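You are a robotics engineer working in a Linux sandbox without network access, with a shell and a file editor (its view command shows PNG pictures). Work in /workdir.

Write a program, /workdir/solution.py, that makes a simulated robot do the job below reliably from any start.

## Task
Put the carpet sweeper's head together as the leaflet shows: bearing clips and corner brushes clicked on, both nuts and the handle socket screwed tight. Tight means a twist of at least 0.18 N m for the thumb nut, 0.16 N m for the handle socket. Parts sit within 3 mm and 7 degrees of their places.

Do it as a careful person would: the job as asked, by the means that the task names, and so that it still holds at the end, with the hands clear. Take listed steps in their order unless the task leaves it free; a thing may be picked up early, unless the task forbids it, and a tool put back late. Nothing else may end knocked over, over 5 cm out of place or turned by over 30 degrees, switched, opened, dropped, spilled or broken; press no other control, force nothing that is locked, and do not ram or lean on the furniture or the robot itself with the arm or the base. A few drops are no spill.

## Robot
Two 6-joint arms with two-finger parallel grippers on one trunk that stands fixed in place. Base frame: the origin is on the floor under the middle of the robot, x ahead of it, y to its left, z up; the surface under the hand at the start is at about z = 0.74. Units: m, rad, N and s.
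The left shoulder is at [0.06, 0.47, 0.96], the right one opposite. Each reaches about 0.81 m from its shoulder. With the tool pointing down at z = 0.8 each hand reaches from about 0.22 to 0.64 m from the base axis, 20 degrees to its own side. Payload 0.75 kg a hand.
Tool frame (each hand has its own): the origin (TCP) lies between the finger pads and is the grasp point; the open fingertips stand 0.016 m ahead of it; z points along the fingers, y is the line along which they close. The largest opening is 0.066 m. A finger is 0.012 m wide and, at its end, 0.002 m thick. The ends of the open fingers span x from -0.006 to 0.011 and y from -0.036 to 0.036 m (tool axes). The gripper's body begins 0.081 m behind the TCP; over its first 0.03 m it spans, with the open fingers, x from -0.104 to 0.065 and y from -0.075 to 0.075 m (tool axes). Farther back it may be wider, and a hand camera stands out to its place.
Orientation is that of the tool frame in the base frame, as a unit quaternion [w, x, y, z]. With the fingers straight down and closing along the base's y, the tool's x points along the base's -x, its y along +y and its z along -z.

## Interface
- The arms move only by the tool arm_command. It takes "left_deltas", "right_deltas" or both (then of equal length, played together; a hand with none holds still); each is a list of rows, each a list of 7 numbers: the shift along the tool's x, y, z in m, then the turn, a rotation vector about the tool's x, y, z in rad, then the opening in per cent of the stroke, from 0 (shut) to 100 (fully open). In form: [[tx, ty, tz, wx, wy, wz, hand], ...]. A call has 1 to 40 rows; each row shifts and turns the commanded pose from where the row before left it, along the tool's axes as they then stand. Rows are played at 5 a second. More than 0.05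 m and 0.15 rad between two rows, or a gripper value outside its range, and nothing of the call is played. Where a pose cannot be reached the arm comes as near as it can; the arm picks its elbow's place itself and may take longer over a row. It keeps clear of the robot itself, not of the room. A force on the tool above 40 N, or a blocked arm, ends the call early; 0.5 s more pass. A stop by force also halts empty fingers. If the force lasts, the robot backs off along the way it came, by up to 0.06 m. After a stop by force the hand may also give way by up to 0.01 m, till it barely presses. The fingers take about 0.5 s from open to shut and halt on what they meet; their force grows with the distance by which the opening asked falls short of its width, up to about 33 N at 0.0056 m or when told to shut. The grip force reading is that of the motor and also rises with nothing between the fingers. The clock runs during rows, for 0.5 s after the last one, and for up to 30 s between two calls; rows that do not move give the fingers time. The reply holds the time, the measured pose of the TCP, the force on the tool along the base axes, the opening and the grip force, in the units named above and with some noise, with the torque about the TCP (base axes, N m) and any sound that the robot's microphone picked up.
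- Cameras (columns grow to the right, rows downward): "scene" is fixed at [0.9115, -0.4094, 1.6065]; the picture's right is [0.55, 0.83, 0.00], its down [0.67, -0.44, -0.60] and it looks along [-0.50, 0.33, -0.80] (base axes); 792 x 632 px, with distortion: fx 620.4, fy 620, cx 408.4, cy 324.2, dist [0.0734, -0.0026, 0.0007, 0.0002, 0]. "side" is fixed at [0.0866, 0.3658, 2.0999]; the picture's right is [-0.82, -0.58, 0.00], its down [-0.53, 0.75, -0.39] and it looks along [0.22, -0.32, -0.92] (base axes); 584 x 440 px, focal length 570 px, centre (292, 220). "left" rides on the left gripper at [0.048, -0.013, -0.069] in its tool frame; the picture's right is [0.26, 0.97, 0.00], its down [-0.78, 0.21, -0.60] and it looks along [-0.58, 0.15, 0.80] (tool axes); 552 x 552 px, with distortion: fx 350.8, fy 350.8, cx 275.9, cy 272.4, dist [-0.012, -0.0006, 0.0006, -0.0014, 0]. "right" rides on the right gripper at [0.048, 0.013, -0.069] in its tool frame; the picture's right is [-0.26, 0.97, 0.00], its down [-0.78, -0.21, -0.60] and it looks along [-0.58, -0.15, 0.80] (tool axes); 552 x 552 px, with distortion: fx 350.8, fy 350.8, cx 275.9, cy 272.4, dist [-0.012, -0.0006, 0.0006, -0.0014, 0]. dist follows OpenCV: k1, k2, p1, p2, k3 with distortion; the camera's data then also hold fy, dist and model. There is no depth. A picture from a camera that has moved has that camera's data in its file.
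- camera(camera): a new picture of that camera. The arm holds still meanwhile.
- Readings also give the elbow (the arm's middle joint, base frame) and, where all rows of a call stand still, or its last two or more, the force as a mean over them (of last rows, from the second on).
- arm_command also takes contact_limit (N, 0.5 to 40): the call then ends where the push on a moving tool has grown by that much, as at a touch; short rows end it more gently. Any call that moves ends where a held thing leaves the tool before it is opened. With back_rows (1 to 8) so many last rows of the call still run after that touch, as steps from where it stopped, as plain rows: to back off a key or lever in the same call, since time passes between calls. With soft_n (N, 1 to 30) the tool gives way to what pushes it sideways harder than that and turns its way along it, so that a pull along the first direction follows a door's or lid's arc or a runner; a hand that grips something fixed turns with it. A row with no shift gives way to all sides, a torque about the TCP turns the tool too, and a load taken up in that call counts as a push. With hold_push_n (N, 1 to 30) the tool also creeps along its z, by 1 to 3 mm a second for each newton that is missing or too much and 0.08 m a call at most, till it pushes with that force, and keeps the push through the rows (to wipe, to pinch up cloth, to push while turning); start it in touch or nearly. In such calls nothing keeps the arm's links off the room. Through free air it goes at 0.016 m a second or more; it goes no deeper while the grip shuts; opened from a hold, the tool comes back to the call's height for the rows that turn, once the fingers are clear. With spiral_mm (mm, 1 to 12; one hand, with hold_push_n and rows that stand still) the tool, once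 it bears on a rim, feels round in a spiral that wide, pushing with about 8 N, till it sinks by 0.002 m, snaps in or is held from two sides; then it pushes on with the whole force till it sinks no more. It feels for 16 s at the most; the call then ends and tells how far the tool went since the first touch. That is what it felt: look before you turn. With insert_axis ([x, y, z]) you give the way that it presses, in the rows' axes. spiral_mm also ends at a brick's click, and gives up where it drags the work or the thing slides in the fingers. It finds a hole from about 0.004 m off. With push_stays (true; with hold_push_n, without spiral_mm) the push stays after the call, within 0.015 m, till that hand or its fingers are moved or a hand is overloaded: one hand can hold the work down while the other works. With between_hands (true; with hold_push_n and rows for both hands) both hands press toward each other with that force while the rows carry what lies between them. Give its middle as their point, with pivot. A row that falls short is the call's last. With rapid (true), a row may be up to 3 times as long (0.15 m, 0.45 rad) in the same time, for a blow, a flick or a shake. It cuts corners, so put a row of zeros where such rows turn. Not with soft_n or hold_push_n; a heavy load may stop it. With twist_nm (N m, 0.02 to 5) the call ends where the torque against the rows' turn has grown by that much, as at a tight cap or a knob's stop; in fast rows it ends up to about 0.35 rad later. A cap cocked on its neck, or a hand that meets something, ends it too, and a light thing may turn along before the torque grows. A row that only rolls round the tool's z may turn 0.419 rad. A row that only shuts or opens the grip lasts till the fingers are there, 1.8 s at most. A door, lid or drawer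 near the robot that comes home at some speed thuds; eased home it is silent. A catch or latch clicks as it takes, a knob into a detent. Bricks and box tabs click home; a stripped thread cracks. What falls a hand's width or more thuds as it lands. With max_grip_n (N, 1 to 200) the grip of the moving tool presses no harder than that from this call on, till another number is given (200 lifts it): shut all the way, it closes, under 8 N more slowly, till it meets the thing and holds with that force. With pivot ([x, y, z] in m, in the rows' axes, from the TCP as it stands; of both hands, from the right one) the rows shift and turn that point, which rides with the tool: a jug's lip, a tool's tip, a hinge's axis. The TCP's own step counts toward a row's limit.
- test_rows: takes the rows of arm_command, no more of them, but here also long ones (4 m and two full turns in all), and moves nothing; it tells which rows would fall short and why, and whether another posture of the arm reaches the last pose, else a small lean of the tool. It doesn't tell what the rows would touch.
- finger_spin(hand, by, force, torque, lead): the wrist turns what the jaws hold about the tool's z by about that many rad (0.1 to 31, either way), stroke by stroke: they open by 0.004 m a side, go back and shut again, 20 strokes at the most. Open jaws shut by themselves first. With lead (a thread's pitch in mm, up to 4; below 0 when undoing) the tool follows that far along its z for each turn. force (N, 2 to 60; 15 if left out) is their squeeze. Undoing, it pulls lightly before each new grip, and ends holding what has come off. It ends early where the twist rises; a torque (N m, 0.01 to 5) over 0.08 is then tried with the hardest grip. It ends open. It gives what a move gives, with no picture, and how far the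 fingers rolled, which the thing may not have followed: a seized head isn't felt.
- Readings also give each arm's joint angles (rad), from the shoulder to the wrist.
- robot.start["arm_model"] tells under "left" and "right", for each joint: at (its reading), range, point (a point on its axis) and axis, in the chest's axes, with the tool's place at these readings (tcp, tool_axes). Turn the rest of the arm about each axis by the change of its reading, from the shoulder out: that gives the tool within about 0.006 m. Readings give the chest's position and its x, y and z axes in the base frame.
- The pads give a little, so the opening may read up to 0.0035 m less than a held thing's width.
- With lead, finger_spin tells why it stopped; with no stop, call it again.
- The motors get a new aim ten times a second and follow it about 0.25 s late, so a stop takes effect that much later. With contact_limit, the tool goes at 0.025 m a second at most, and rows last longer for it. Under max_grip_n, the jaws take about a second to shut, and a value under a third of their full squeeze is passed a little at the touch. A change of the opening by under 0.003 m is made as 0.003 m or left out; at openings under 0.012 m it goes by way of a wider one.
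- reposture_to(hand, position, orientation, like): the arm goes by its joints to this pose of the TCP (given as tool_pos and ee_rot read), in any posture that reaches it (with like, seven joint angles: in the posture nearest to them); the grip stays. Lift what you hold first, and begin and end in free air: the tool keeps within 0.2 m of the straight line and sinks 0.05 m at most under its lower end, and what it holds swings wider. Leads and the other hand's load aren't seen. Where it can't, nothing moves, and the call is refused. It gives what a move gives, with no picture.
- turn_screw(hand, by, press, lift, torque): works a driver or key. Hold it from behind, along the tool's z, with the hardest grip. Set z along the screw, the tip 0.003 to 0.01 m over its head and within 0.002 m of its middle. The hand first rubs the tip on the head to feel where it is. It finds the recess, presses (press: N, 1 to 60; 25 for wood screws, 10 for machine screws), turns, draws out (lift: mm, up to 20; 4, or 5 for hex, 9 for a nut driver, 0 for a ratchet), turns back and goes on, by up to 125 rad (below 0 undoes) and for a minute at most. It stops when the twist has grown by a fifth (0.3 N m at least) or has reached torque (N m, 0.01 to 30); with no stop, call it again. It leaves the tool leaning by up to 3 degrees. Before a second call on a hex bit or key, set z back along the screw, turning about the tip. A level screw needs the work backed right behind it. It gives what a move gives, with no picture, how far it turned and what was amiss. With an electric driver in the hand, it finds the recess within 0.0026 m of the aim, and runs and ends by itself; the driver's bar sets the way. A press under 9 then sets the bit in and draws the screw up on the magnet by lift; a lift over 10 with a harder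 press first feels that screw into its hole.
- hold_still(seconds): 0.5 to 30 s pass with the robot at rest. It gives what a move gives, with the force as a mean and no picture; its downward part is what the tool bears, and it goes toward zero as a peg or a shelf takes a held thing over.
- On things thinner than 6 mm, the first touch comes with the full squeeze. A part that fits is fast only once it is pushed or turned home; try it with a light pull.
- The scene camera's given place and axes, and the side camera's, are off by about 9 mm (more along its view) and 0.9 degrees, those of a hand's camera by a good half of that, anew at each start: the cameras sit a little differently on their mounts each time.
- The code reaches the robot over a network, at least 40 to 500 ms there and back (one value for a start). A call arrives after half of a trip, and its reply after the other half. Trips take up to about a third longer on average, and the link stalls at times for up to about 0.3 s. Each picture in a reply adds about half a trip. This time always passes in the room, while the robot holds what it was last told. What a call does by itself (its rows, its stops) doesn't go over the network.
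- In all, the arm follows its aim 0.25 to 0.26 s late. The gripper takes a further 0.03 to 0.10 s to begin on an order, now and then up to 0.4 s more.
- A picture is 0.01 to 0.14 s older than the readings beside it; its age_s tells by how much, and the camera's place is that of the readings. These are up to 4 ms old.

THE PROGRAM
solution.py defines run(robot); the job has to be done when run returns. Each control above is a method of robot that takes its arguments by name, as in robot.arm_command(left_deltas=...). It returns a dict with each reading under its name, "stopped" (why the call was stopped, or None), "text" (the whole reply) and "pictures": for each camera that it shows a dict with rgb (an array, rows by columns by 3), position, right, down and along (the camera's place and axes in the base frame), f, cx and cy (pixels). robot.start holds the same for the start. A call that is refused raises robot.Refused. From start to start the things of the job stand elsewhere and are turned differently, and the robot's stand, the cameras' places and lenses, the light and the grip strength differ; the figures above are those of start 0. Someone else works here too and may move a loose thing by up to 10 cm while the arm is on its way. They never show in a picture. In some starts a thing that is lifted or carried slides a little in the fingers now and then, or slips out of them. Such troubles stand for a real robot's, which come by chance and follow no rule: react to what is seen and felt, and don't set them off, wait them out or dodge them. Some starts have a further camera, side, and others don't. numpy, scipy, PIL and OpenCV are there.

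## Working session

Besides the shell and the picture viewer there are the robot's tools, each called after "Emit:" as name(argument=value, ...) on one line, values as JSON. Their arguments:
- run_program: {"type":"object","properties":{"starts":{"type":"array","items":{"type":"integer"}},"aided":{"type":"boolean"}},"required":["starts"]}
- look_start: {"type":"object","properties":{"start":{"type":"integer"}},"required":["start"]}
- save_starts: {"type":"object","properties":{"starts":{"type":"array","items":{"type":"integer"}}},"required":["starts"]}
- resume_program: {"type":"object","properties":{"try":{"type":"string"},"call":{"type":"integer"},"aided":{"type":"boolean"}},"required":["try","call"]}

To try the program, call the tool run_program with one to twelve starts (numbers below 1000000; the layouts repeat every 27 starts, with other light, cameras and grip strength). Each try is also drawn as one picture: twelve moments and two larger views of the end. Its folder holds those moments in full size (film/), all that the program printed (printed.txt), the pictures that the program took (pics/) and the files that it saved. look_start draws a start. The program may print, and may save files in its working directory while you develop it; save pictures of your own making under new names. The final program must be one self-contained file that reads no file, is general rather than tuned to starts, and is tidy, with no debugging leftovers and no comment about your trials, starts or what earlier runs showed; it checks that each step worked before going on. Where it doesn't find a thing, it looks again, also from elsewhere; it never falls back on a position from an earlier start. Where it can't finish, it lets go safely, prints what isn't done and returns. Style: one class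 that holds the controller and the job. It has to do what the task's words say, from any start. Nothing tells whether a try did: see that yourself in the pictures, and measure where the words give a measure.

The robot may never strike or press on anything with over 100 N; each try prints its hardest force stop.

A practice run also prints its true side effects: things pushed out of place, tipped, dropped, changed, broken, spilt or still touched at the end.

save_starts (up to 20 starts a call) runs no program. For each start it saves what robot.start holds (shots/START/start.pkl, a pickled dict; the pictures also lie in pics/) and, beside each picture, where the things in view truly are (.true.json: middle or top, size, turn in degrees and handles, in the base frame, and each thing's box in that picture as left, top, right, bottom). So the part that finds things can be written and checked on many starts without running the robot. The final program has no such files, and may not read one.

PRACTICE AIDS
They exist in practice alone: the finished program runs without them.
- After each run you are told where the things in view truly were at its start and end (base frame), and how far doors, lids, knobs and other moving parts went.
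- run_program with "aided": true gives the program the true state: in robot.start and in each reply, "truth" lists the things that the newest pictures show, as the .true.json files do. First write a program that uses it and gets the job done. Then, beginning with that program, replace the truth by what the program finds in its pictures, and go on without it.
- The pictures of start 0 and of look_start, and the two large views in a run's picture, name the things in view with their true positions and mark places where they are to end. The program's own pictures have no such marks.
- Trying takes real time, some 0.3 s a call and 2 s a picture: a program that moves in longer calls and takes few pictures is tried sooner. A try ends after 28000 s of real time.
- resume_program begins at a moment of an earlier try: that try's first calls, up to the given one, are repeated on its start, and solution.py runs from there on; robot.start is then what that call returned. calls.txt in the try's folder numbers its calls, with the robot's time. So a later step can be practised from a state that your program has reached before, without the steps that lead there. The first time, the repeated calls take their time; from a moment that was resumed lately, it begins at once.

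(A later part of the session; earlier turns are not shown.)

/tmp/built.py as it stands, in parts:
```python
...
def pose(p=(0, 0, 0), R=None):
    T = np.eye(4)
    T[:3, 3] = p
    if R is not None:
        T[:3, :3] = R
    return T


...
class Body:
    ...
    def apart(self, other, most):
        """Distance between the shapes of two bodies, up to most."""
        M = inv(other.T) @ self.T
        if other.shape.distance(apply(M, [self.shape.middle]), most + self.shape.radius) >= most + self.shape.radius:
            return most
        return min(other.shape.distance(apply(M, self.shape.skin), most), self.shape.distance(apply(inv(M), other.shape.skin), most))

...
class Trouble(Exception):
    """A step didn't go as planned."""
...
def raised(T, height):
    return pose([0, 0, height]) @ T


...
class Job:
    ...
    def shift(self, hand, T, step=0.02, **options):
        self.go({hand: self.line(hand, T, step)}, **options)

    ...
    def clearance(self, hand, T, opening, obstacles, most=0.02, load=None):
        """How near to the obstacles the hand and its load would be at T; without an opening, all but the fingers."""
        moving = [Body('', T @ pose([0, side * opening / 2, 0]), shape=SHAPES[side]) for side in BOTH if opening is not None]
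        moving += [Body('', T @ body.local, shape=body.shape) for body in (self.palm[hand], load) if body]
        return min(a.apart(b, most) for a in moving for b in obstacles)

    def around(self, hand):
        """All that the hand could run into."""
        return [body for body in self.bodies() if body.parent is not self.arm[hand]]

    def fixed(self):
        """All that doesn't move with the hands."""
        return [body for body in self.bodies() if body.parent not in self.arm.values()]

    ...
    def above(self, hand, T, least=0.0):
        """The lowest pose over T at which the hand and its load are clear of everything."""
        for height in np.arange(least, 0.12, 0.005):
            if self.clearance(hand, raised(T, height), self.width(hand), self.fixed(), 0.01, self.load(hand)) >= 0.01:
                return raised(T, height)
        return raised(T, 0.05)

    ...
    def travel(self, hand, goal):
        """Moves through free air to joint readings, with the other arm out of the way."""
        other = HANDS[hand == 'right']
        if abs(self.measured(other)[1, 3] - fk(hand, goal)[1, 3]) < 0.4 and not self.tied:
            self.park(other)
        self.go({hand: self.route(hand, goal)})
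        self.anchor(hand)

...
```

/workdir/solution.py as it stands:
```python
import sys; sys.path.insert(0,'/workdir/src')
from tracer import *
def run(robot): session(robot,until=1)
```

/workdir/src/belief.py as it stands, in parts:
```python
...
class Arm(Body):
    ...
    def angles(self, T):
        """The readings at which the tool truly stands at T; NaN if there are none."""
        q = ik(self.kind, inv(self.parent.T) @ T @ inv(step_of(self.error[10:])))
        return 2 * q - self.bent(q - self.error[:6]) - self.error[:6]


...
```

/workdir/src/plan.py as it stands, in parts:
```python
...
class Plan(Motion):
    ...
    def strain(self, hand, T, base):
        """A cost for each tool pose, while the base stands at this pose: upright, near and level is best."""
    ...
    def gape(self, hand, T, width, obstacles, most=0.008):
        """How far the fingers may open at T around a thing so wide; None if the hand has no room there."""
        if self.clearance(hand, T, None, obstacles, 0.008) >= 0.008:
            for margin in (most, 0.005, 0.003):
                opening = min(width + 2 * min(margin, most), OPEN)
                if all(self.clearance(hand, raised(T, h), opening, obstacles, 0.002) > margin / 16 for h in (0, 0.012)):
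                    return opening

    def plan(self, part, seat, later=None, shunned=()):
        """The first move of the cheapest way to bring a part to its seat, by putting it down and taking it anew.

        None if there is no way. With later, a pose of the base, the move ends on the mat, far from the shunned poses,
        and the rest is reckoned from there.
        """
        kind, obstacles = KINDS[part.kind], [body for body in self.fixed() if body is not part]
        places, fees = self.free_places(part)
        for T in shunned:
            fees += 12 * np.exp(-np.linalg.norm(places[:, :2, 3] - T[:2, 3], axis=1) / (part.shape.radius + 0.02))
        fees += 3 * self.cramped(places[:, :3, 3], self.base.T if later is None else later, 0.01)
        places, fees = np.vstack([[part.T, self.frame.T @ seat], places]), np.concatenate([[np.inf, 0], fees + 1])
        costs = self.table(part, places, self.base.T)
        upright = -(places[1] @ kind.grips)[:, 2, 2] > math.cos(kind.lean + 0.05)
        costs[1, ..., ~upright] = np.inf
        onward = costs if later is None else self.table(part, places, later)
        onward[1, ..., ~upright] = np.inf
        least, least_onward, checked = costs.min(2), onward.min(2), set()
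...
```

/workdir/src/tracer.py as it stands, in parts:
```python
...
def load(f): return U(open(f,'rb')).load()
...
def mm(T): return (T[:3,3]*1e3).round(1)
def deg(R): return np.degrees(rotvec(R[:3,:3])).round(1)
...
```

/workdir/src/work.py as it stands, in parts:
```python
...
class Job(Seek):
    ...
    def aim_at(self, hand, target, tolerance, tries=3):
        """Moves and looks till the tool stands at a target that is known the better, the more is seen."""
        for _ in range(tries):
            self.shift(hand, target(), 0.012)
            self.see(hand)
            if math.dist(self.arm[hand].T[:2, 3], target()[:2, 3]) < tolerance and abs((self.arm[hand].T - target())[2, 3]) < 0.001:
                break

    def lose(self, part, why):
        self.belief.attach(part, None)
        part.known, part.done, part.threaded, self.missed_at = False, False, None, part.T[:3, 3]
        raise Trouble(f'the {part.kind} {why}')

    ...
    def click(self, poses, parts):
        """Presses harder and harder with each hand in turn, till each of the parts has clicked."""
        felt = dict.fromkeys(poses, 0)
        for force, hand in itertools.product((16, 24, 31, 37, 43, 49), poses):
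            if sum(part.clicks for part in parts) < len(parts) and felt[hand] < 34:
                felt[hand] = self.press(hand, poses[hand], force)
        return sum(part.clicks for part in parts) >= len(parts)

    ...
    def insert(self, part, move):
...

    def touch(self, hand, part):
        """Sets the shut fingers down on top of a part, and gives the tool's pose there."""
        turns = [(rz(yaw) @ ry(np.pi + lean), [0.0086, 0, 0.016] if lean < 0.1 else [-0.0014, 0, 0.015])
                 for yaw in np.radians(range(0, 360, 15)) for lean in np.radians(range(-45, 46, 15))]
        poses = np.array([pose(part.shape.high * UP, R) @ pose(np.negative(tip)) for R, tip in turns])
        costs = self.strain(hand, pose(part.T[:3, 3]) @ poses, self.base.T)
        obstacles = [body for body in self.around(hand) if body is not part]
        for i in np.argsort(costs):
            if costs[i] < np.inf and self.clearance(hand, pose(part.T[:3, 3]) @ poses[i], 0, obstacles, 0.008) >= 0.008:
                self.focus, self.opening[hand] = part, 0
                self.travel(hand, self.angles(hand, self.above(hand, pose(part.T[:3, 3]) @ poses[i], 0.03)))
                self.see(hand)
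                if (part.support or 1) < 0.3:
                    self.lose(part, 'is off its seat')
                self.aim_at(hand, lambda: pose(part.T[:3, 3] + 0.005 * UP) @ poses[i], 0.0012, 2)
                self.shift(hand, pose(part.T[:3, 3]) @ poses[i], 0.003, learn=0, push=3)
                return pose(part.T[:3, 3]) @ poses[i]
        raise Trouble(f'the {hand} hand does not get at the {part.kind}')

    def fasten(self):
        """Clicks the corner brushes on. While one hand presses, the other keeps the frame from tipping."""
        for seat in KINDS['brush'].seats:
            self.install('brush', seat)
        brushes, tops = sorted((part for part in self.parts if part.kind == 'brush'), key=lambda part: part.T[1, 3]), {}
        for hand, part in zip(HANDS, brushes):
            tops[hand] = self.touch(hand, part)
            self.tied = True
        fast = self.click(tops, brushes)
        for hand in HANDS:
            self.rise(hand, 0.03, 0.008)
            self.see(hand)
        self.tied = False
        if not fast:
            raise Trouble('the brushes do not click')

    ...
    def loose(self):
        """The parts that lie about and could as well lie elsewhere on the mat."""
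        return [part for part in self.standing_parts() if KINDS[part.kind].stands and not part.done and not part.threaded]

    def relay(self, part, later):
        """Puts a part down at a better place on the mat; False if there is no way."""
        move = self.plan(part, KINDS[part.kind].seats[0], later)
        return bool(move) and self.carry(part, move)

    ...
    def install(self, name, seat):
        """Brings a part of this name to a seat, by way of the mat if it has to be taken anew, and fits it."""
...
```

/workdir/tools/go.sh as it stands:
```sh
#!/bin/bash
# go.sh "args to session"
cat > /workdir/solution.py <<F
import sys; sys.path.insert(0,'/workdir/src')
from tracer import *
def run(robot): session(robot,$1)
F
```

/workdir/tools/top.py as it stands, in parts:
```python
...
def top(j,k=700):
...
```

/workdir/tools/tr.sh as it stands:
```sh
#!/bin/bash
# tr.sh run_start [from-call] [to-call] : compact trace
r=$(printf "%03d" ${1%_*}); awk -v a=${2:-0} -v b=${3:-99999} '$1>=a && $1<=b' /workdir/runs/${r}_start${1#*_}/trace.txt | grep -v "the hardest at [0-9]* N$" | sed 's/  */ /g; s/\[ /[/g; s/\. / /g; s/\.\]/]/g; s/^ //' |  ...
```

View /workdir/v/a.png

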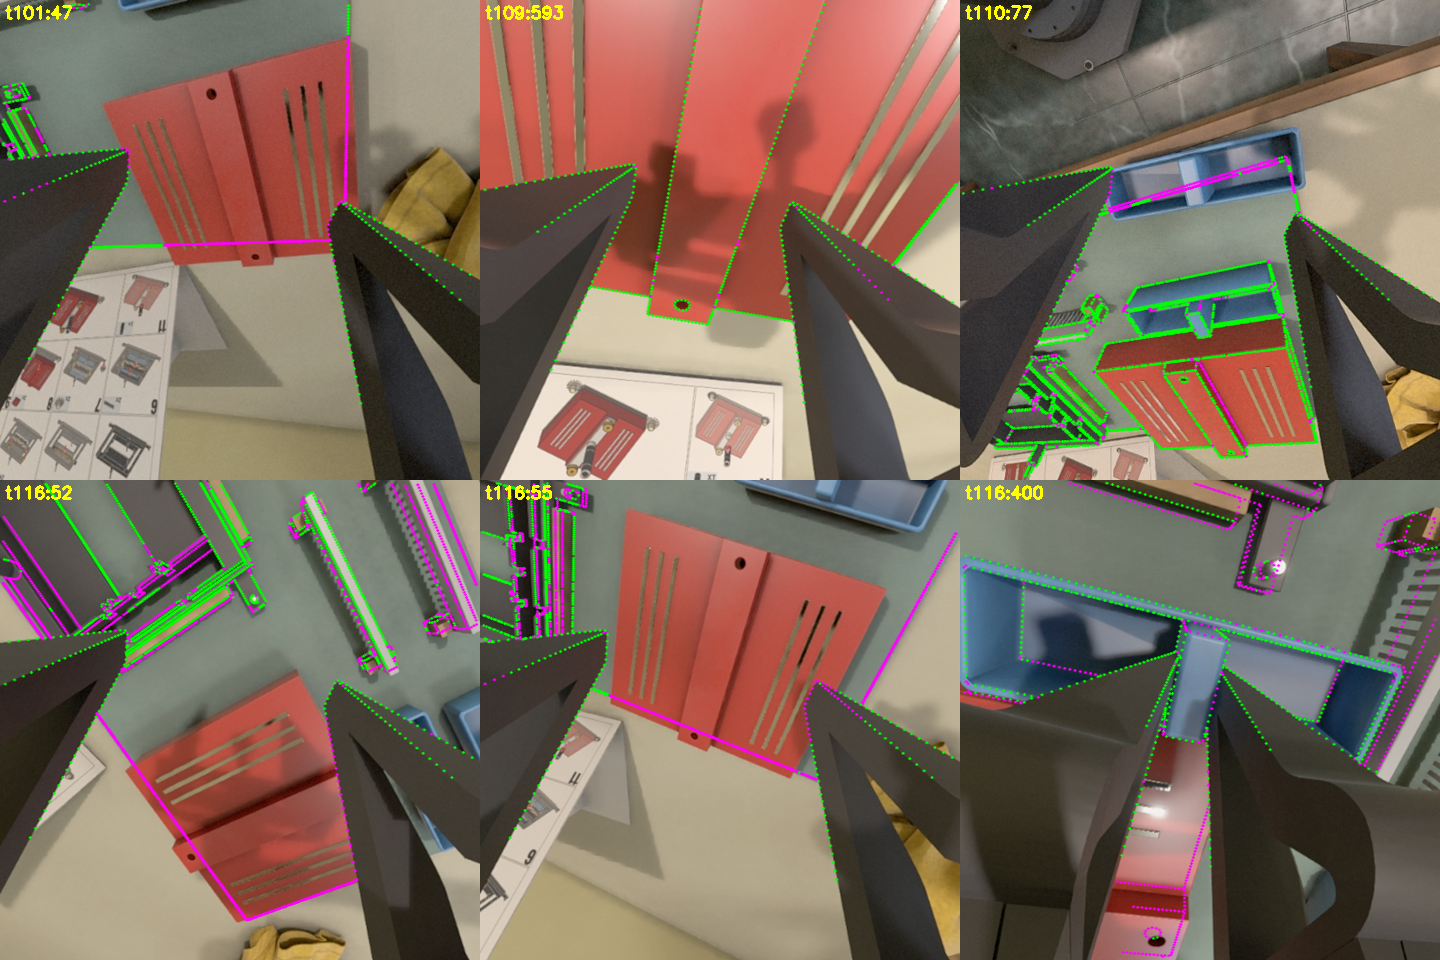

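```bash
cd /workdir; python - <<'F'
import sys,glob; sys.path[:0]=['/workdir/src','/workdir/tools']
from top import *
class R: pass
js=[load(f'v/dry_{s}_0.pkl') for s in (106,118)]
cv2.imwrite('v/a.png',np.hstack([top(j,520) for j in js]))
j=js[1]; y=[p for p in j.parts if p.kind=='yoke'][0]; k=KINDS['yoke']; print(mm(y.T),deg(y.T))
ob=[b for b in j.fixed() if b is not y]
for z in (0,.005):
  print([j.gape('right',raised(y.T,z)@g,.024,ob) for g in k.grips])
j=js[0]; print(mm(inv(j.base.T)),mm(j.arm['right'].T))
F
```

```text
[-144.   -13.5   21.7] [  0.4  -1.8 177. ]
[None, None, None, None, None]
[None, 0.034, 0.04, 0.04, 0.034]
[ 476.3 -200.   751.2] [ -71.7 -127.    52.9]
```

View /workdir/v/a.png

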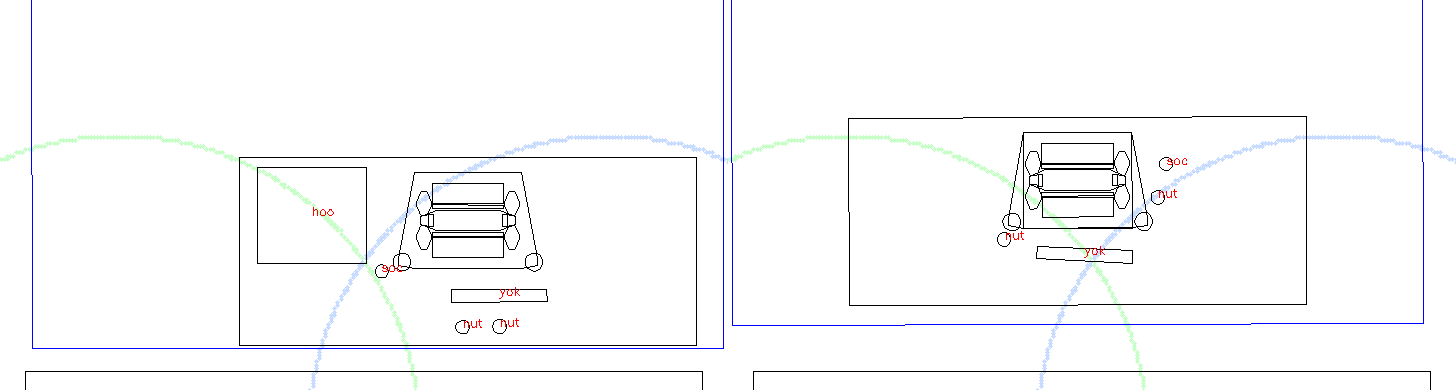

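```bash
cd /workdir; python - <<'F'
import sys; sys.path.insert(0,'tools'); from sub import sub
s=open('src/work.py').read()
a=s.index("    def touch(self"); b=s.index("        fast = self.click(tops")
s=s[:a]+'''    def poke(self, hand, part):
        """The best pose of the tool, from the part's middle, in which the shut fingers stand on its top; None if there is none."""
        turns = [(rz(yaw) @ ry(np.pi + lean), [0.0086, 0, 0.016] if lean < 0.1 else [-0.0014, 0, 0.015])
                 for yaw in np.radians(range(0, 360, 15)) for lean in np.radians(range(-45, 46, 15))]
        poses = np.array([pose(part.shape.high * UP, R) @ pose(np.negative(tip)) for R, tip in turns])
        costs = self.strain(hand, pose(part.T[:3, 3]) @ poses, self.base.T)
        obstacles = [body for body in self.around(hand) if body is not part]
        for i in np.argsort(costs):
            if costs[i] < np.inf and self.clearance(hand, pose(part.T[:3, 3]) @ poses[i], 0, obstacles, 0.008) >= 0.008:
                return poses[i]

    def touch(self, hand, part):
        """Sets the shut fingers down on top of a part, and gives the tool's pose there."""
        poke = self.poke(hand, part)
        if poke is None:
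            raise Trouble(f'the {hand} hand does not get at the {part.kind}')
        self.focus, self.opening[hand] = part, 0
        self.travel(hand, self.angles(hand, self.above(hand, pose(part.T[:3, 3]) @ poke, 0.03)))
        self.see(hand)
        if (part.support or 1) < 0.3:
            self.lose(part, 'is off its seat')
        self.aim_at(hand, lambda: pose(part.T[:3, 3] + 0.005 * UP) @ poke, 0.0012, 2)
        self.shift(hand, pose(part.T[:3, 3]) @ poke, 0.003, learn=0, push=3)
        return pose(part.T[:3, 3]) @ poke

    def fasten(self):
        """Clicks the corner brushes on. While one hand presses, the other keeps the frame from tipping."""
        for seat in KINDS['brush'].seats:
            self.install('brush', seat)
        brushes, tops = sorted((part for part in self.parts if part.kind == 'brush'), key=lambda part: part.T[1, 3]), {}
        for hand, part in zip(HANDS, brushes):
            for other in sorted(self.loose(), key=lambda other: part.apart(other, 0.2))[:2]:
                if self.poke(hand, part) is None:
                    self.relay(other, self.base.T, [part.T])
        for hand, part in zip(HANDS, brushes):
            tops[hand] = self.touch(hand, part)
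            self.tied = True
'''+s[b:]
open('src/work.py','w').write(s)
sub('work',"def relay(self, part, later):","def relay(self, part, later, shunned=()):")
sub('work',"""KINDS[part.kind].seats[0], later)
        return bool""","""KINDS[part.kind].seats[0], later, shunned)
        return bool""")
sub('plan',"""        for T in shunned:
""","""        if part.kind in ('nut', 'socket'):
            shunned = [*shunned, KINDS['brush'].seats[0]]
        for T in shunned:
""")
F
timeout 200 python tools/dry.py 0 0 0 106 | cut -c1-300; tools/go.sh "minutes=100,setbacks=8"
```

```text
106 0 OK 31 picks 30s DRAG CLEAR(clip) DRAG
```

Emit:
run_program(starts=[102,103,104,112,118,125,126,127,132,134], aided=true)

```text
start 102: the program ran to its end; ended at 1716 s after 1030 calls; force stops 0; side effects: none; picture: runs/037_start102/film.png
truly, at the start (base frame, m): brush roller middle [0.67, -0.285, 0.773], turned 0.0 degrees; sweeper wheel middle [0.579, -0.195, 0.773], turned 0.0 degrees; sweeper wheel middle [0.579, -0.253, 0.773], turned 0.0 degrees; fluff pan middle [0.472, 0.365, 0.771], turned -90.0 degrees; brush comb middle [0.465, 0.185, 0.771], turned -90.0 degrees; sweeper wheel middle [0.579, -0.311, 0.773], turned 0.0 degrees; sweeper wheel middle [0.579, -0.369, 0.773], turned 0.0 degrees; fluff pan middle [0.402, 0.365, 0.771], turned -90.0 degrees; brush comb middle [0.405, 0.185, 0.771], turned -90.0 degrees; sweeper hood middle [0.62, 0.325, 0.772], turned -90.0 degrees; handle yoke middle [0.465, -0.035, 0.775], turned 0.0 degrees; bearing clip middle [0.484, -0.23, 0.752], turned -34.0 degrees; corner brush middle [0.39, -0.292, 0.759], turned -70.0 degrees; thumb nut middle [0.361, 0.003, 0.749], turned 79.0 degrees; bearing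 clip middle [0.724, -0.259, 0.752], turned -106.0 degrees; corner brush middle [0.503, -0.307, 0.759], turned -155.0 degrees
truly, at the end (base frame, m): brush roller middle [0.608, 0.018, 0.775], turned 0.0 degrees; sweeper wheel middle [0.64, 0.104, 0.775], turned 0.0 degrees; sweeper wheel middle [0.576, 0.104, 0.775], turned 0.0 degrees; fluff pan middle [0.658, 0.017, 0.783], turned -90.0 degrees; brush comb middle [0.634, 0.018, 0.785], turned 90.0 degrees; sweeper wheel middle [0.64, -0.066, 0.775], turned 1.0 degrees; sweeper wheel middle [0.576, -0.066, 0.775], turned 0.0 degrees; fluff pan middle [0.556, 0.02, 0.783], turned 90.0 degrees; brush comb middle [0.58, 0.02, 0.785], turned -90.0 degrees; sweeper hood middle [0.609, 0.019, 0.799], turned 90.0 degrees; handle yoke middle [0.607, 0.018, 0.841], turned -90.0 degrees; bearing clip middle [0.608, 0.09, 0.79], turned -90.0 degrees; corner brush middle [0.528, 0.146, 0.774], turned 146.0 degrees; thumb nut middle [0.688, 0.019, 0.839], turned 84.0 degrees; bearing clip middle [0.608, -0.053, 0.79], turned 90.0 degrees; corner brush middle [0.528, -0.108, 0.774], turned -138.0 degrees

start 103: the program ran to its end; ended at 1589 s after 1068 calls; force stops 0; side effects: none; picture: runs/037_start103/film.png
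truly, at the start (base frame, m): brush roller middle [0.62, -0.285, 0.773], turned 0.0 degrees; sweeper wheel middle [0.529, -0.195, 0.773], turned 0.0 degrees; sweeper wheel middle [0.529, -0.253, 0.773], turned 0.0 degrees; fluff pan middle [0.432, 0.421, 0.771], turned 83.0 degrees; brush comb middle [0.415, 0.185, 0.771], turned -90.0 degrees; sweeper wheel middle [0.529, -0.311, 0.773], turned 0.0 degrees; sweeper wheel middle [0.529, -0.369, 0.773], turned 0.0 degrees; fluff pan middle [0.334, 0.354, 0.771], turned 58.0 degrees; brush comb middle [0.355, 0.185, 0.771], turned -90.0 degrees; sweeper hood middle [0.57, 0.325, 0.772], turned -90.0 degrees; handle yoke middle [0.415, -0.035, 0.775], turned 0.0 degrees; bearing clip middle [0.471, -0.219, 0.752], turned -47.0 degrees; corner brush middle [0.354, -0.281, 0.759], turned 113.0 degrees; thumb nut middle [0.311, 0.18, 0.749], turned 140.0 degrees; bearing clip middle [0.471, -0.254, 0.752], turned -58.0 degrees; corner brush middle [0.371, -0.364, 0.759], turned 133.0 degrees
truly, at the end (base frame, m): brush roller middle [0.559, 0.023, 0.775], turned -1.0 degrees; sweeper wheel middle [0.591, 0.107, 0.775], turned -1.0 degrees; sweeper wheel middle [0.527, 0.107, 0.775], turned -1.0 degrees; fluff pan middle [0.508, 0.022, 0.783], turned 89.0 degrees; brush comb middle [0.585, 0.022, 0.785], turned 90.0 degrees; sweeper wheel middle [0.59, -0.063, 0.775], turned 0.0 degrees; sweeper wheel middle [0.526, -0.062, 0.775], turned -1.0 degrees; fluff pan middle [0.61, 0.022, 0.783], turned 90.0 degrees; brush comb middle [0.531, 0.023, 0.785], turned -91.0 degrees; sweeper hood middle [0.558, 0.022, 0.799], turned -91.0 degrees; handle yoke middle [0.558, 0.022, 0.841], turned 90.0 degrees; bearing clip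 middle [0.559, 0.094, 0.79], turned -90.0 degrees; corner brush middle [0.48, 0.15, 0.774], turned -63.0 degrees; thumb nut middle [0.479, 0.023, 0.839], turned -58.0 degrees; bearing clip middle [0.558, -0.049, 0.79], turned 90.0 degrees; corner brush middle [0.478, -0.104, 0.774], turned 35.0 degrees

start 104: the program ran to its end; ended at 1814 s after 1305 calls; force stops 0; side effects: none; picture: runs/037_start104/film.png
truly, at the start (base frame, m): brush roller middle [0.62, -0.335, 0.773], turned 0.0 degrees; sweeper wheel middle [0.529, -0.245, 0.773], turned 0.0 degrees; sweeper wheel middle [0.529, -0.303, 0.773], turned 0.0 degrees; fluff pan middle [0.422, 0.315, 0.771], turned -90.0 degrees; brush comb middle [0.415, 0.135, 0.771], turned -90.0 degrees; sweeper wheel middle [0.529, -0.361, 0.773], turned 0.0 degrees; sweeper wheel middle [0.529, -0.419, 0.773], turned 0.0 degrees; fluff pan middle [0.329, 0.322, 0.771], turned 85.0 degrees; brush comb middle [0.355, 0.135, 0.771], turned -90.0 degrees; sweeper hood middle [0.554, 0.257, 0.772], turned 93.0 degrees; handle yoke middle [0.415, -0.085, 0.775], turned 0.0 degrees; bearing clip middle [0.552, -0.195, 0.752], turned 160.0 degrees; corner brush middle [0.335, -0.219, 0.759], turned -90.0 degrees; thumb nut middle [0.337, 0.026, 0.755], turned -64.0 degrees; bearing clip middle [0.395, -0.29, 0.752], turned -180.0 degrees; corner brush middle [0.392, -0.476, 0.756], turned -145.0 degrees
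truly, at the end (base frame, m): brush roller middle [0.558, -0.024, 0.775], turned 0.0 degrees; sweeper wheel middle [0.589, 0.059, 0.775], turned 0.0 degrees; sweeper wheel middle [0.525, 0.059, 0.775], turned 1.0 degrees; fluff pan middle [0.608, -0.026, 0.783], turned 90.0 degrees; brush comb middle [0.584, -0.025, 0.785], turned -90.0 degrees; sweeper wheel middle [0.59, -0.11, 0.775], turned 0.0 degrees; sweeper wheel middle [0.526, -0.111, 0.775], turned 0.0 degrees; fluff pan middle [0.505, -0.026, 0.783], turned -90.0 degrees; sweeper hood middle [0.556, -0.026, 0.799], turned -89.0 degrees; handle yoke middle [0.557, -0.026, 0.841], turned 90.0 degrees; corner brush middle [0.477, 0.101, 0.774], turned -174.0 degrees; thumb nut middle [0.478, -0.026, 0.839], turned -25.0 degrees; bearing clip middle [0.558, -0.097, 0.79], turned 91.0 degrees; corner brush middle [0.479, -0.153, 0.774], turned -116.0 degrees; thumb nut middle [0.638, -0.025, 0.839], turned -145.0 degrees; handle socket middle [0.557, -0.026, 0.884], turned 42.0 degrees
Setback: the roller does not go in.
Setback: the brush does not go in.
Setback: the brush does not sit right.

start 112: the program ran to its end; ended at 1804 s after 1085 calls; force stops 0; side effects: none; picture: runs/037_start112/film.png
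truly, at the start (base frame, m): brush roller middle [0.67, -0.285, 0.773], turned 0.0 degrees; sweeper wheel middle [0.579, -0.195, 0.773], turned 0.0 degrees; sweeper wheel middle [0.579, -0.253, 0.773], turned 0.0 degrees; fluff pan middle [0.46, 0.403, 0.771], turned 83.0 degrees; brush comb middle [0.465, 0.185, 0.771], turned -90.0 degrees; sweeper wheel middle [0.579, -0.311, 0.773], turned 0.0 degrees; sweeper wheel middle [0.579, -0.369, 0.773], turned 0.0 degrees; fluff pan middle [0.396, 0.356, 0.771], turned 87.0 degrees; brush comb middle [0.405, 0.185, 0.771], turned -90.0 degrees; sweeper hood middle [0.62, 0.325, 0.772], turned -90.0 degrees; handle yoke middle [0.465, -0.035, 0.775], turned 0.0 degrees; bearing clip middle [0.524, -0.143, 0.752], turned 12.0 degrees; corner brush middle [0.389, -0.191, 0.759], turned -169.0 degrees; thumb nut middle [0.361, -0.014, 0.749], turned -30.0 degrees; bearing clip middle [0.701, -0.137, 0.752], turned 133.0 degrees; corner brush middle [0.456, -0.358, 0.759], turned -178.0 degrees
truly, at the end (base frame, m): brush roller middle [0.612, 0.025, 0.775], turned 0.0 degrees; sweeper wheel middle [0.644, 0.111, 0.775], turned -1.0 degrees; sweeper wheel middle [0.58, 0.111, 0.775], turned 0.0 degrees; fluff pan middle [0.561, 0.026, 0.783], turned 89.0 degrees; brush comb middle [0.638, 0.026, 0.785], turned 90.0 degrees; sweeper wheel middle [0.643, -0.059, 0.775], turned 0.0 degrees; sweeper wheel middle [0.579, -0.058, 0.775], turned -1.0 degrees; fluff pan middle [0.662, 0.026, 0.783], turned 90.0 degrees; brush comb middle [0.584, 0.027, 0.785], turned -91.0 degrees; sweeper hood middle [0.611, 0.026, 0.799], turned -90.0 degrees; handle yoke middle [0.611, 0.026, 0.841], turned 89.0 degrees; bearing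 clip middle [0.612, 0.098, 0.79], turned -90.0 degrees; corner brush middle [0.533, 0.154, 0.774], turned 37.0 degrees; thumb nut middle [0.692, 0.025, 0.839], turned 58.0 degrees; bearing clip middle [0.611, -0.045, 0.79], turned 90.0 degrees; corner brush middle [0.531, -0.1, 0.774], turned 137.0 degrees

start 118: the program ran to its end; ended at 1734 s after 1177 calls; force stops 0; side effects: none; picture: runs/037_start118/film.png
truly, at the start (base frame, m): brush roller middle [0.62, -0.285, 0.773], turned 0.0 degrees; sweeper wheel middle [0.53, -0.195, 0.773], turned 0.0 degrees; sweeper wheel middle [0.53, -0.253, 0.773], turned 0.0 degrees; fluff pan middle [0.422, 0.365, 0.771], turned -90.0 degrees; brush comb middle [0.415, 0.185, 0.771], turned -90.0 degrees; sweeper wheel middle [0.53, -0.311, 0.773], turned 0.0 degrees; sweeper wheel middle [0.53, -0.369, 0.773], turned 0.0 degrees; fluff pan middle [0.352, 0.365, 0.771], turned -90.0 degrees; brush comb middle [0.355, 0.185, 0.771], turned -90.0 degrees; sweeper hood middle [0.576, 0.269, 0.772], turned 3.0 degrees; handle yoke middle [0.416, 0.009, 0.775], turned -3.0 degrees; bearing clip middle [0.448, -0.166, 0.752], turned -172.0 degrees; corner brush middle [0.35, -0.182, 0.759], turned 48.0 degrees; thumb nut middle [0.326, 0.055, 0.755], turned -30.0 degrees; bearing clip middle [0.461, -0.22, 0.752], turned -141.0 degrees; corner brush middle [0.374, -0.275, 0.759], turned 127.0 degrees
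truly, at the end (base frame, m): brush roller middle [0.557, 0.023, 0.775], turned 0.0 degrees; sweeper wheel middle [0.589, 0.107, 0.775], turned 0.0 degrees; sweeper wheel middle [0.525, 0.107, 0.775], turned 0.0 degrees; fluff pan middle [0.607, 0.021, 0.783], turned -90.0 degrees; brush comb middle [0.584, 0.022, 0.785], turned 90.0 degrees; sweeper wheel middle [0.588, -0.063, 0.775], turned 0.0 degrees; sweeper wheel middle [0.524, -0.062, 0.775], turned 0.0 degrees; fluff pan middle [0.504, 0.021, 0.783], turned -90.0 degrees; brush comb middle [0.529, 0.023, 0.785], turned -90.0 degrees; sweeper hood middle [0.557, 0.023, 0.799], turned 90.0 degrees; handle yoke middle [0.557, 0.022, 0.841], turned 90.0 degrees; bearing clip middle [0.557, -0.049, 0.79], turned 90.0 degrees; corner brush middle [0.477, -0.104, 0.774], turned 46.0 degrees; thumb nut middle [0.637, 0.022, 0.839], turned 11.0 degrees; bearing clip middle [0.557, 0.094, 0.79], turned -90.0 degrees; corner brush middle [0.477, 0.15, 0.774], turned -127.0 degrees
Setback: the hood was missed.

start 125: the program ran to its end; ended at 1504 s after 1015 calls; force stops 0; side effects: none; picture: runs/037_start125/film.png
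truly, at the start (base frame, m): brush roller middle [0.67, -0.335, 0.773], turned 0.0 degrees; sweeper wheel middle [0.579, -0.245, 0.773], turned 0.0 degrees; sweeper wheel middle [0.579, -0.303, 0.773], turned 0.0 degrees; fluff pan middle [0.472, 0.315, 0.771], turned -90.0 degrees; brush comb middle [0.465, 0.135, 0.771], turned -90.0 degrees; sweeper wheel middle [0.579, -0.361, 0.773], turned 0.0 degrees; sweeper wheel middle [0.579, -0.419, 0.773], turned 0.0 degrees; fluff pan middle [0.382, 0.358, 0.771], turned 80.0 degrees; brush comb middle [0.405, 0.135, 0.771], turned -90.0 degrees; sweeper hood middle [0.62, 0.275, 0.772], turned -90.0 degrees; handle yoke middle [0.465, -0.085, 0.775], turned 0.0 degrees; bearing clip middle [0.462, -0.258, 0.752], turned 138.0 degrees; corner brush middle [0.497, -0.344, 0.759], turned -6.0 degrees; thumb nut middle [0.361, 0.171, 0.749], turned -101.0 degrees; bearing clip middle [0.524, -0.206, 0.752], turned 126.0 degrees; corner brush middle [0.492, -0.422, 0.759], turned -82.0 degrees
truly, at the end (base frame, m): brush roller middle [0.606, -0.029, 0.775], turned 0.0 degrees; sweeper wheel middle [0.638, 0.057, 0.775], turned 0.0 degrees; sweeper wheel middle [0.574, 0.056, 0.775], turned -1.0 degrees; fluff pan middle [0.555, -0.028, 0.783], turned -90.0 degrees; brush comb middle [0.634, -0.028, 0.785], turned -90.0 degrees; sweeper wheel middle [0.637, -0.113, 0.775], turned 0.0 degrees; sweeper wheel middle [0.574, -0.113, 0.775], turned 0.0 degrees; fluff pan middle [0.658, -0.028, 0.783], turned 90.0 degrees; brush comb middle [0.58, -0.028, 0.785], turned -90.0 degrees; sweeper hood middle [0.606, -0.029, 0.799], turned -90.0 degrees; handle yoke middle [0.605, -0.029, 0.841], turned 90.0 degrees;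 bearing clip middle [0.606, -0.1, 0.79], turned 91.0 degrees; corner brush middle [0.526, 0.099, 0.774], turned 22.0 degrees; thumb nut middle [0.526, -0.028, 0.839], turned 85.0 degrees; bearing clip middle [0.606, 0.043, 0.79], turned 90.0 degrees; corner brush middle [0.526, -0.155, 0.774], turned -21.0 degrees

start 126: the program ran to its end; ended at 4112 s after 2195 calls; force stops 0; side effects: none; picture: runs/037_start126/film.png
truly, at the start (base frame, m): brush roller middle [0.62, -0.335, 0.773], turned 0.0 degrees; sweeper wheel middle [0.53, -0.245, 0.773], turned 0.0 degrees; sweeper wheel middle [0.53, -0.303, 0.773], turned 0.0 degrees; fluff pan middle [0.417, 0.334, 0.771], turned 92.0 degrees; brush comb middle [0.415, 0.135, 0.771], turned -90.0 degrees; sweeper wheel middle [0.53, -0.361, 0.773], turned 0.0 degrees; sweeper wheel middle [0.53, -0.419, 0.773], turned 0.0 degrees; fluff pan middle [0.324, 0.338, 0.771], turned 68.0 degrees; brush comb middle [0.355, 0.135, 0.771], turned -90.0 degrees; sweeper hood middle [0.569, 0.289, 0.772], turned 3.0 degrees; handle yoke middle [0.415, -0.085, 0.775], turned 0.0 degrees; bearing clip middle [0.48, -0.282, 0.752], turned 153.0 degrees; corner brush middle [0.329, -0.349, 0.759], turned -130.0 degrees; thumb nut middle [0.37, 0.031, 0.755], turned -96.0 degrees; bearing clip middle [0.422, -0.243, 0.752], turned -43.0 degrees; corner brush middle [0.414, -0.408, 0.759], turned -121.0 degrees
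truly, at the end (base frame, m): brush roller middle [0.475, -0.202, 0.775], turned -1.0 degrees; sweeper wheel middle [0.508, -0.119, 0.775], turned -2.0 degrees; sweeper wheel middle [0.445, -0.118, 0.775], turned -1.0 degrees; fluff pan middle [0.422, -0.203, 0.783], turned 89.0 degrees; brush comb middle [0.502, -0.204, 0.785], turned -91.0 degrees; sweeper wheel middle [0.505, -0.289, 0.775], turned -1.0 degrees; sweeper wheel middle [0.442, -0.287, 0.775], turned -1.0 degrees; fluff pan middle [0.526, -0.203, 0.783], turned 89.0 degrees; brush comb middle [0.449, -0.203, 0.785], turned -91.0 degrees; sweeper hood middle [0.474, -0.204, 0.799], turned -91.0 degrees; handle yoke middle [0.474, -0.203, 0.841], turned 89.0 degrees; bearing clip middle [0.476, -0.131, 0.79], turned 89.0 degrees; corner brush middle [0.397, -0.074, 0.774], turned -60.0 degrees; thumb nut middle [0.555, -0.204, 0.839], turned 11.0 degrees; bearing clip middle [0.474, -0.274, 0.79], turned 90.0 degrees; corner brush middle [0.393, -0.328, 0.774], turned -19.0 degrees
Setback: an arm fell short.
Setback: an arm fell short.
Setback: the nut is not seen on its stud.
Setback: the nut is off its stud.
Setback: the nut is not to be found.
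Setback: the nut is not to be found.
Setback: the nut is not to be found.
Setback: the nut is not to be found.

start 127: the program ran to its end; ended at 1804 s after 1058 calls; force stops 0; side effects: none; picture: runs/037_start127/film.png
truly, at the start (base frame, m): brush roller middle [0.67, -0.335, 0.773], turned 0.0 degrees; sweeper wheel middle [0.579, -0.245, 0.773], turned 0.0 degrees; sweeper wheel middle [0.579, -0.303, 0.773], turned 0.0 degrees; fluff pan middle [0.482, 0.346, 0.771], turned -112.0 degrees; brush comb middle [0.465, 0.135, 0.771], turned -90.0 degrees; sweeper wheel middle [0.579, -0.361, 0.773], turned 0.0 degrees; sweeper wheel middle [0.579, -0.419, 0.773], turned 0.0 degrees; fluff pan middle [0.402, 0.315, 0.771], turned -90.0 degrees; brush comb middle [0.405, 0.135, 0.771], turned -90.0 degrees; sweeper hood middle [0.697, 0.32, 0.772], turned -82.0 degrees; handle yoke middle [0.465, -0.085, 0.775], turned 0.0 degrees; bearing clip middle [0.588, -0.203, 0.752], turned -81.0 degrees; corner brush middle [0.374, -0.393, 0.759], turned -101.0 degrees; thumb nut middle [0.542, 0.142, 0.755], turned -102.0 degrees; bearing clip middle [0.453, -0.211, 0.752], turned 163.0 degrees; corner brush middle [0.456, -0.371, 0.759], turned -156.0 degrees
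truly, at the end (base frame, m): brush roller middle [0.615, -0.022, 0.775], turned 0.0 degrees; sweeper wheel middle [0.647, 0.061, 0.775], turned 0.0 degrees; sweeper wheel middle [0.583, 0.061, 0.775], turned 0.0 degrees; fluff pan middle [0.667, -0.022, 0.783], turned 90.0 degrees; brush comb middle [0.642, -0.023, 0.785], turned -90.0 degrees; sweeper wheel middle [0.647, -0.109, 0.775], turned 0.0 degrees; sweeper wheel middle [0.583, -0.108, 0.775], turned 0.0 degrees; fluff pan middle [0.563, -0.023, 0.783], turned 90.0 degrees; brush comb middle [0.587, -0.023, 0.785], turned -90.0 degrees; sweeper hood middle [0.615, -0.025, 0.799], turned -90.0 degrees; handle yoke middle [0.614, -0.024, 0.841], turned 89.0 degrees; bearing clip middle [0.615, 0.048, 0.79], turned 90.0 degrees; corner brush middle [0.535, 0.104, 0.774], turned -59.0 degrees; thumb nut middle [0.695, -0.024, 0.839], turned 22.0 degrees; bearing clip middle [0.614, -0.095, 0.79], turned 90.0 degrees; corner brush middle [0.534, -0.15, 0.774], turned -43.0 degrees

start 132: the program ran to its end; ended at 1929 s after 1111 calls; force stops 0; side effects: none; picture: runs/037_start132/film.png
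truly, at the start (base frame, m): brush roller middle [0.67, -0.335, 0.773], turned 0.0 degrees; sweeper wheel middle [0.579, -0.245, 0.773], turned 0.0 degrees; sweeper wheel middle [0.579, -0.303, 0.773], turned 0.0 degrees; fluff pan middle [0.472, 0.315, 0.771], turned -90.0 degrees; brush comb middle [0.465, 0.135, 0.771], turned -90.0 degrees; sweeper wheel middle [0.579, -0.361, 0.773], turned 0.0 degrees; sweeper wheel middle [0.579, -0.419, 0.773], turned 0.0 degrees; fluff pan middle [0.402, 0.315, 0.771], turned -90.0 degrees; brush comb middle [0.405, 0.135, 0.771], turned -90.0 degrees; sweeper hood middle [0.62, 0.275, 0.772], turned -90.0 degrees; handle yoke middle [0.464, -0.066, 0.775], turned -1.0 degrees; bearing clip middle [0.511, -0.218, 0.752], turned -145.0 degrees; corner brush middle [0.405, -0.222, 0.759], turned 123.0 degrees; thumb nut middle [0.403, 0.029, 0.755], turned -176.0 degrees; bearing clip middle [0.453, -0.275, 0.752], turned 73.0 degrees; corner brush middle [0.418, -0.381, 0.759], turned -37.0 degrees
truly, at the end (base frame, m): brush roller middle [0.608, -0.023, 0.775], turned 0.0 degrees; sweeper wheel middle [0.639, 0.06, 0.775], turned 0.0 degrees; sweeper wheel middle [0.575, 0.06, 0.775], turned 0.0 degrees; fluff pan middle [0.657, -0.026, 0.783], turned -90.0 degrees; brush comb middle [0.633, -0.024, 0.785], turned -90.0 degrees; sweeper wheel middle [0.639, -0.11, 0.775], turned 0.0 degrees; sweeper wheel middle [0.575, -0.11, 0.775], turned 0.0 degrees; fluff pan middle [0.555, -0.025, 0.783], turned -90.0 degrees; brush comb middle [0.581, -0.025, 0.785], turned -90.0 degrees; sweeper hood middle [0.607, -0.025, 0.799], turned 90.0 degrees; handle yoke middle [0.606, -0.025, 0.841], turned 90.0 degrees; bearing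 clip middle [0.607, -0.097, 0.79], turned 90.0 degrees; corner brush middle [0.527, 0.102, 0.774], turned 68.0 degrees; thumb nut middle [0.527, -0.025, 0.839], turned 119.0 degrees; bearing clip middle [0.607, 0.046, 0.79], turned 90.0 degrees; corner brush middle [0.527, -0.152, 0.774], turned -4.0 degrees
Setback: the roller does not go in.

start 134: the program ran to its end; ended at 1417 s after 1028 calls; force stops 0; side effects: none; picture: runs/037_start134/film.png
truly, at the start (base frame, m): brush roller middle [0.62, -0.335, 0.773], turned 0.0 degrees; sweeper wheel middle [0.53, -0.245, 0.773], turned 0.0 degrees; sweeper wheel middle [0.53, -0.303, 0.773], turned 0.0 degrees; fluff pan middle [0.422, 0.315, 0.771], turned -90.0 degrees; brush comb middle [0.415, 0.135, 0.771], turned -90.0 degrees; sweeper wheel middle [0.53, -0.361, 0.773], turned 0.0 degrees; sweeper wheel middle [0.53, -0.419, 0.773], turned 0.0 degrees; fluff pan middle [0.352, 0.315, 0.771], turned -90.0 degrees; brush comb middle [0.355, 0.135, 0.771], turned -90.0 degrees; sweeper hood middle [0.585, 0.307, 0.772], turned 95.0 degrees; handle yoke middle [0.415, -0.085, 0.775], turned 0.0 degrees; bearing clip middle [0.423, -0.308, 0.752], turned -42.0 degrees; corner brush middle [0.357, -0.191, 0.759], turned -1.0 degrees; thumb nut middle [0.301, 0.036, 0.747], turned -31.0 degrees; bearing clip middle [0.478, -0.268, 0.752], turned -25.0 degrees; corner brush middle [0.465, -0.402, 0.759], turned 5.0 degrees
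truly, at the end (base frame, m): brush roller middle [0.557, -0.026, 0.775], turned 0.0 degrees; sweeper wheel middle [0.589, 0.059, 0.775], turned 0.0 degrees; sweeper wheel middle [0.525, 0.059, 0.775], turned 0.0 degrees; fluff pan middle [0.607, -0.026, 0.783], turned 90.0 degrees; brush comb middle [0.584, -0.026, 0.785], turned -90.0 degrees; sweeper wheel middle [0.589, -0.111, 0.775], turned 0.0 degrees; sweeper wheel middle [0.525, -0.111, 0.775], turned -2.0 degrees; fluff pan middle [0.506, -0.024, 0.783], turned -90.0 degrees; brush comb middle [0.531, -0.026, 0.785], turned -90.0 degrees; sweeper hood middle [0.556, -0.027, 0.799], turned -90.0 degrees; handle yoke middle [0.556, -0.026, 0.841], turned 90.0 degrees; bearing clip middle [0.557, -0.097, 0.79], turned 91.0 degrees; corner brush middle [0.477, 0.101, 0.774], turned 0.0 degrees; thumb nut middle [0.637, -0.026, 0.839], turned -95.0 degrees; bearing clip middle [0.557, 0.046, 0.79], turned 90.0 degrees; corner brush middle [0.477, -0.153, 0.774], turned 22.0 degrees
```

```bash
cd /workdir; grep -n "TROUBLE" runs/037_start126/trace.txt | head -5; W=170 tools/tr.sh 37_126 | awk '/== step 20/{f=1} f' | grep -v "shift\|examine\|stock\|grip" | head -64 | cut -c1-165
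```

```text
131: 137   252    TROUBLE an arm fell short
152: 157   284    TROUBLE an arm fell short
856: 874  1449    TROUBLE the nut is not seen on its stud
863: 880  1456    TROUBLE the nut is off its stud
1022:1135  1932   TROUBLE the nut is not to be found
847 1405 == step 20 call 847
847 1405 install nut [-80 0 91]
847 1405 plan nut@[-101 -317 7]t0 r>[-80 -1 91]SEAT lean 0 0 goal tilt 0 cpu 0.2
847 1405 pick nut@[-101 -317 7]t0 r>[-80 -1 91]SEAT
850 1410 see r b0.77 f0.00 nut s0.70 [-97.6 -315.3 7.1] t0
852 1413 see r b0.82 f0.00 nut s0.70 [-97.6 -315.4 7 ] t0
854 1415 see r b0.82 f0.00 nut s0.67 [-97.5 -315.4 7 ] t0
856 1416 see r b0.82 f0.00 nut s0.66 [-97.5 -315.4 6.9] t0
858 1420 thread nut@[-99 -315 31]t0 r>[-80 -1 91]SEAT
861 1425 see r b0.78 f0.00 nut s0.71 err [-0.8 -1.8 21.6] [0.5 -2.2 -1.2] in hand [-0.6 0.1 15.7]
863 1427 see r b0.75 f0.00 nut s0.73 err [-0.9 -1.2 14.2] [-0.2 0.1 -1.2] in hand [-0.7 0.2 15.8]
865 1429 see r b0.75 f0.00 nut s0.75 err [-0.1 -0.6 14.1] [-0.1 0.1 -1.4] in hand [-0.7 0.2 15.9]
865 1429 feel right nut@[-80 -1 105]t0 [-80 0 91] 0.0126 0.0010
867 1436 see r b0.75 f0.00 nut s0.72 err [-0.6 -0.1 10.3] [-0 -0 -1.3] in hand [-0.7 0.2 15.8]
870 1443 roll True [1.2, 1.2, 0.2] [-0.16, 0.17, 0.05] q6 2.64 w 0.0248 33.0
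874 1449 see r b0.79 f0.00 nut:0.16
874 1449 stroke True [-0.6 -0.1 9.5] [-0 0 -1.3] s0.16 [([0.555, -0.204, 0.839], 11.0)]
874 1449 screw nut@[-80 -1 100]t0
874 1449 TROUBLE the nut is not seen on its stud
874 1449 withdraw
877 1454 seek [-237 5 93]
877 1454 install nut [-80 0 91]
877 1454 screw nut@[-80 -1 100]t0
880 1456 see r b0.78 f0.00 brush:0.29 nut:0.21
880 1456 TROUBLE the nut is off its stud
880 1456 withdraw
882 1459 seek [-80 -1 100]
885 1463 see r b0.80 f0.61 
888 1467 see r b0.79 f0.64 yoke:0.35
891 1472 see r b0.73 f0.71 
894 1477 see r b0.75 f0.59 
897 1481 see r b0.77 f0.63 
900 1488 see r b0.77 f0.52 
903 1493 see r b0.78 f0.66 
906 1497 see r b0.77 f0.63 
909 1503 see r b0.77 f0.00 
912 1512 see r b0.76 f0.61 
915 1517 see r b0.76 f0.70 
918 1522 see l b0.79 f0.00 
921 1529 see r b0.80 f0.54 
924 1534 see l b0.85 f0.00 
927 1540 see r b0.70 f0.00 
930 1544 see r b0.76 f0.00 
933 1549 see l b0.70 f0.00 
936 1554 see r b0.73 f0.00 
939 1560 see l b0.00 f0.00 
942 1567 see r b0.83 f0.00 
945 1573 see r b0.77 f0.76 
948 1577 see r b0.84 f0.00 
951 1582 see r b0.79 f0.65 
954 1586 see r b0.78 f0.67 
957 1591 see r b0.77 f0.58 
960 1600 see l b0.00 f0.00 
963 1606 see l b0.00 f0.00 
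966 1609 see l b0.76 f0.00 
969 1616 see r b0.76 f0.59 
972 1621 see r b0.77 f0.74 
975 1628 see r b0.77 f0.53 
978 1634 see l b0.80 f0.00 
981 1640 see r b0.80 f0.65 
984 1646 see r b0.73 f0.70 
987 1650 see r b0.75 f0.83 
991 1665 see r b0.77 f0.00 
994 1672 see r b0.78 f0.73 
```

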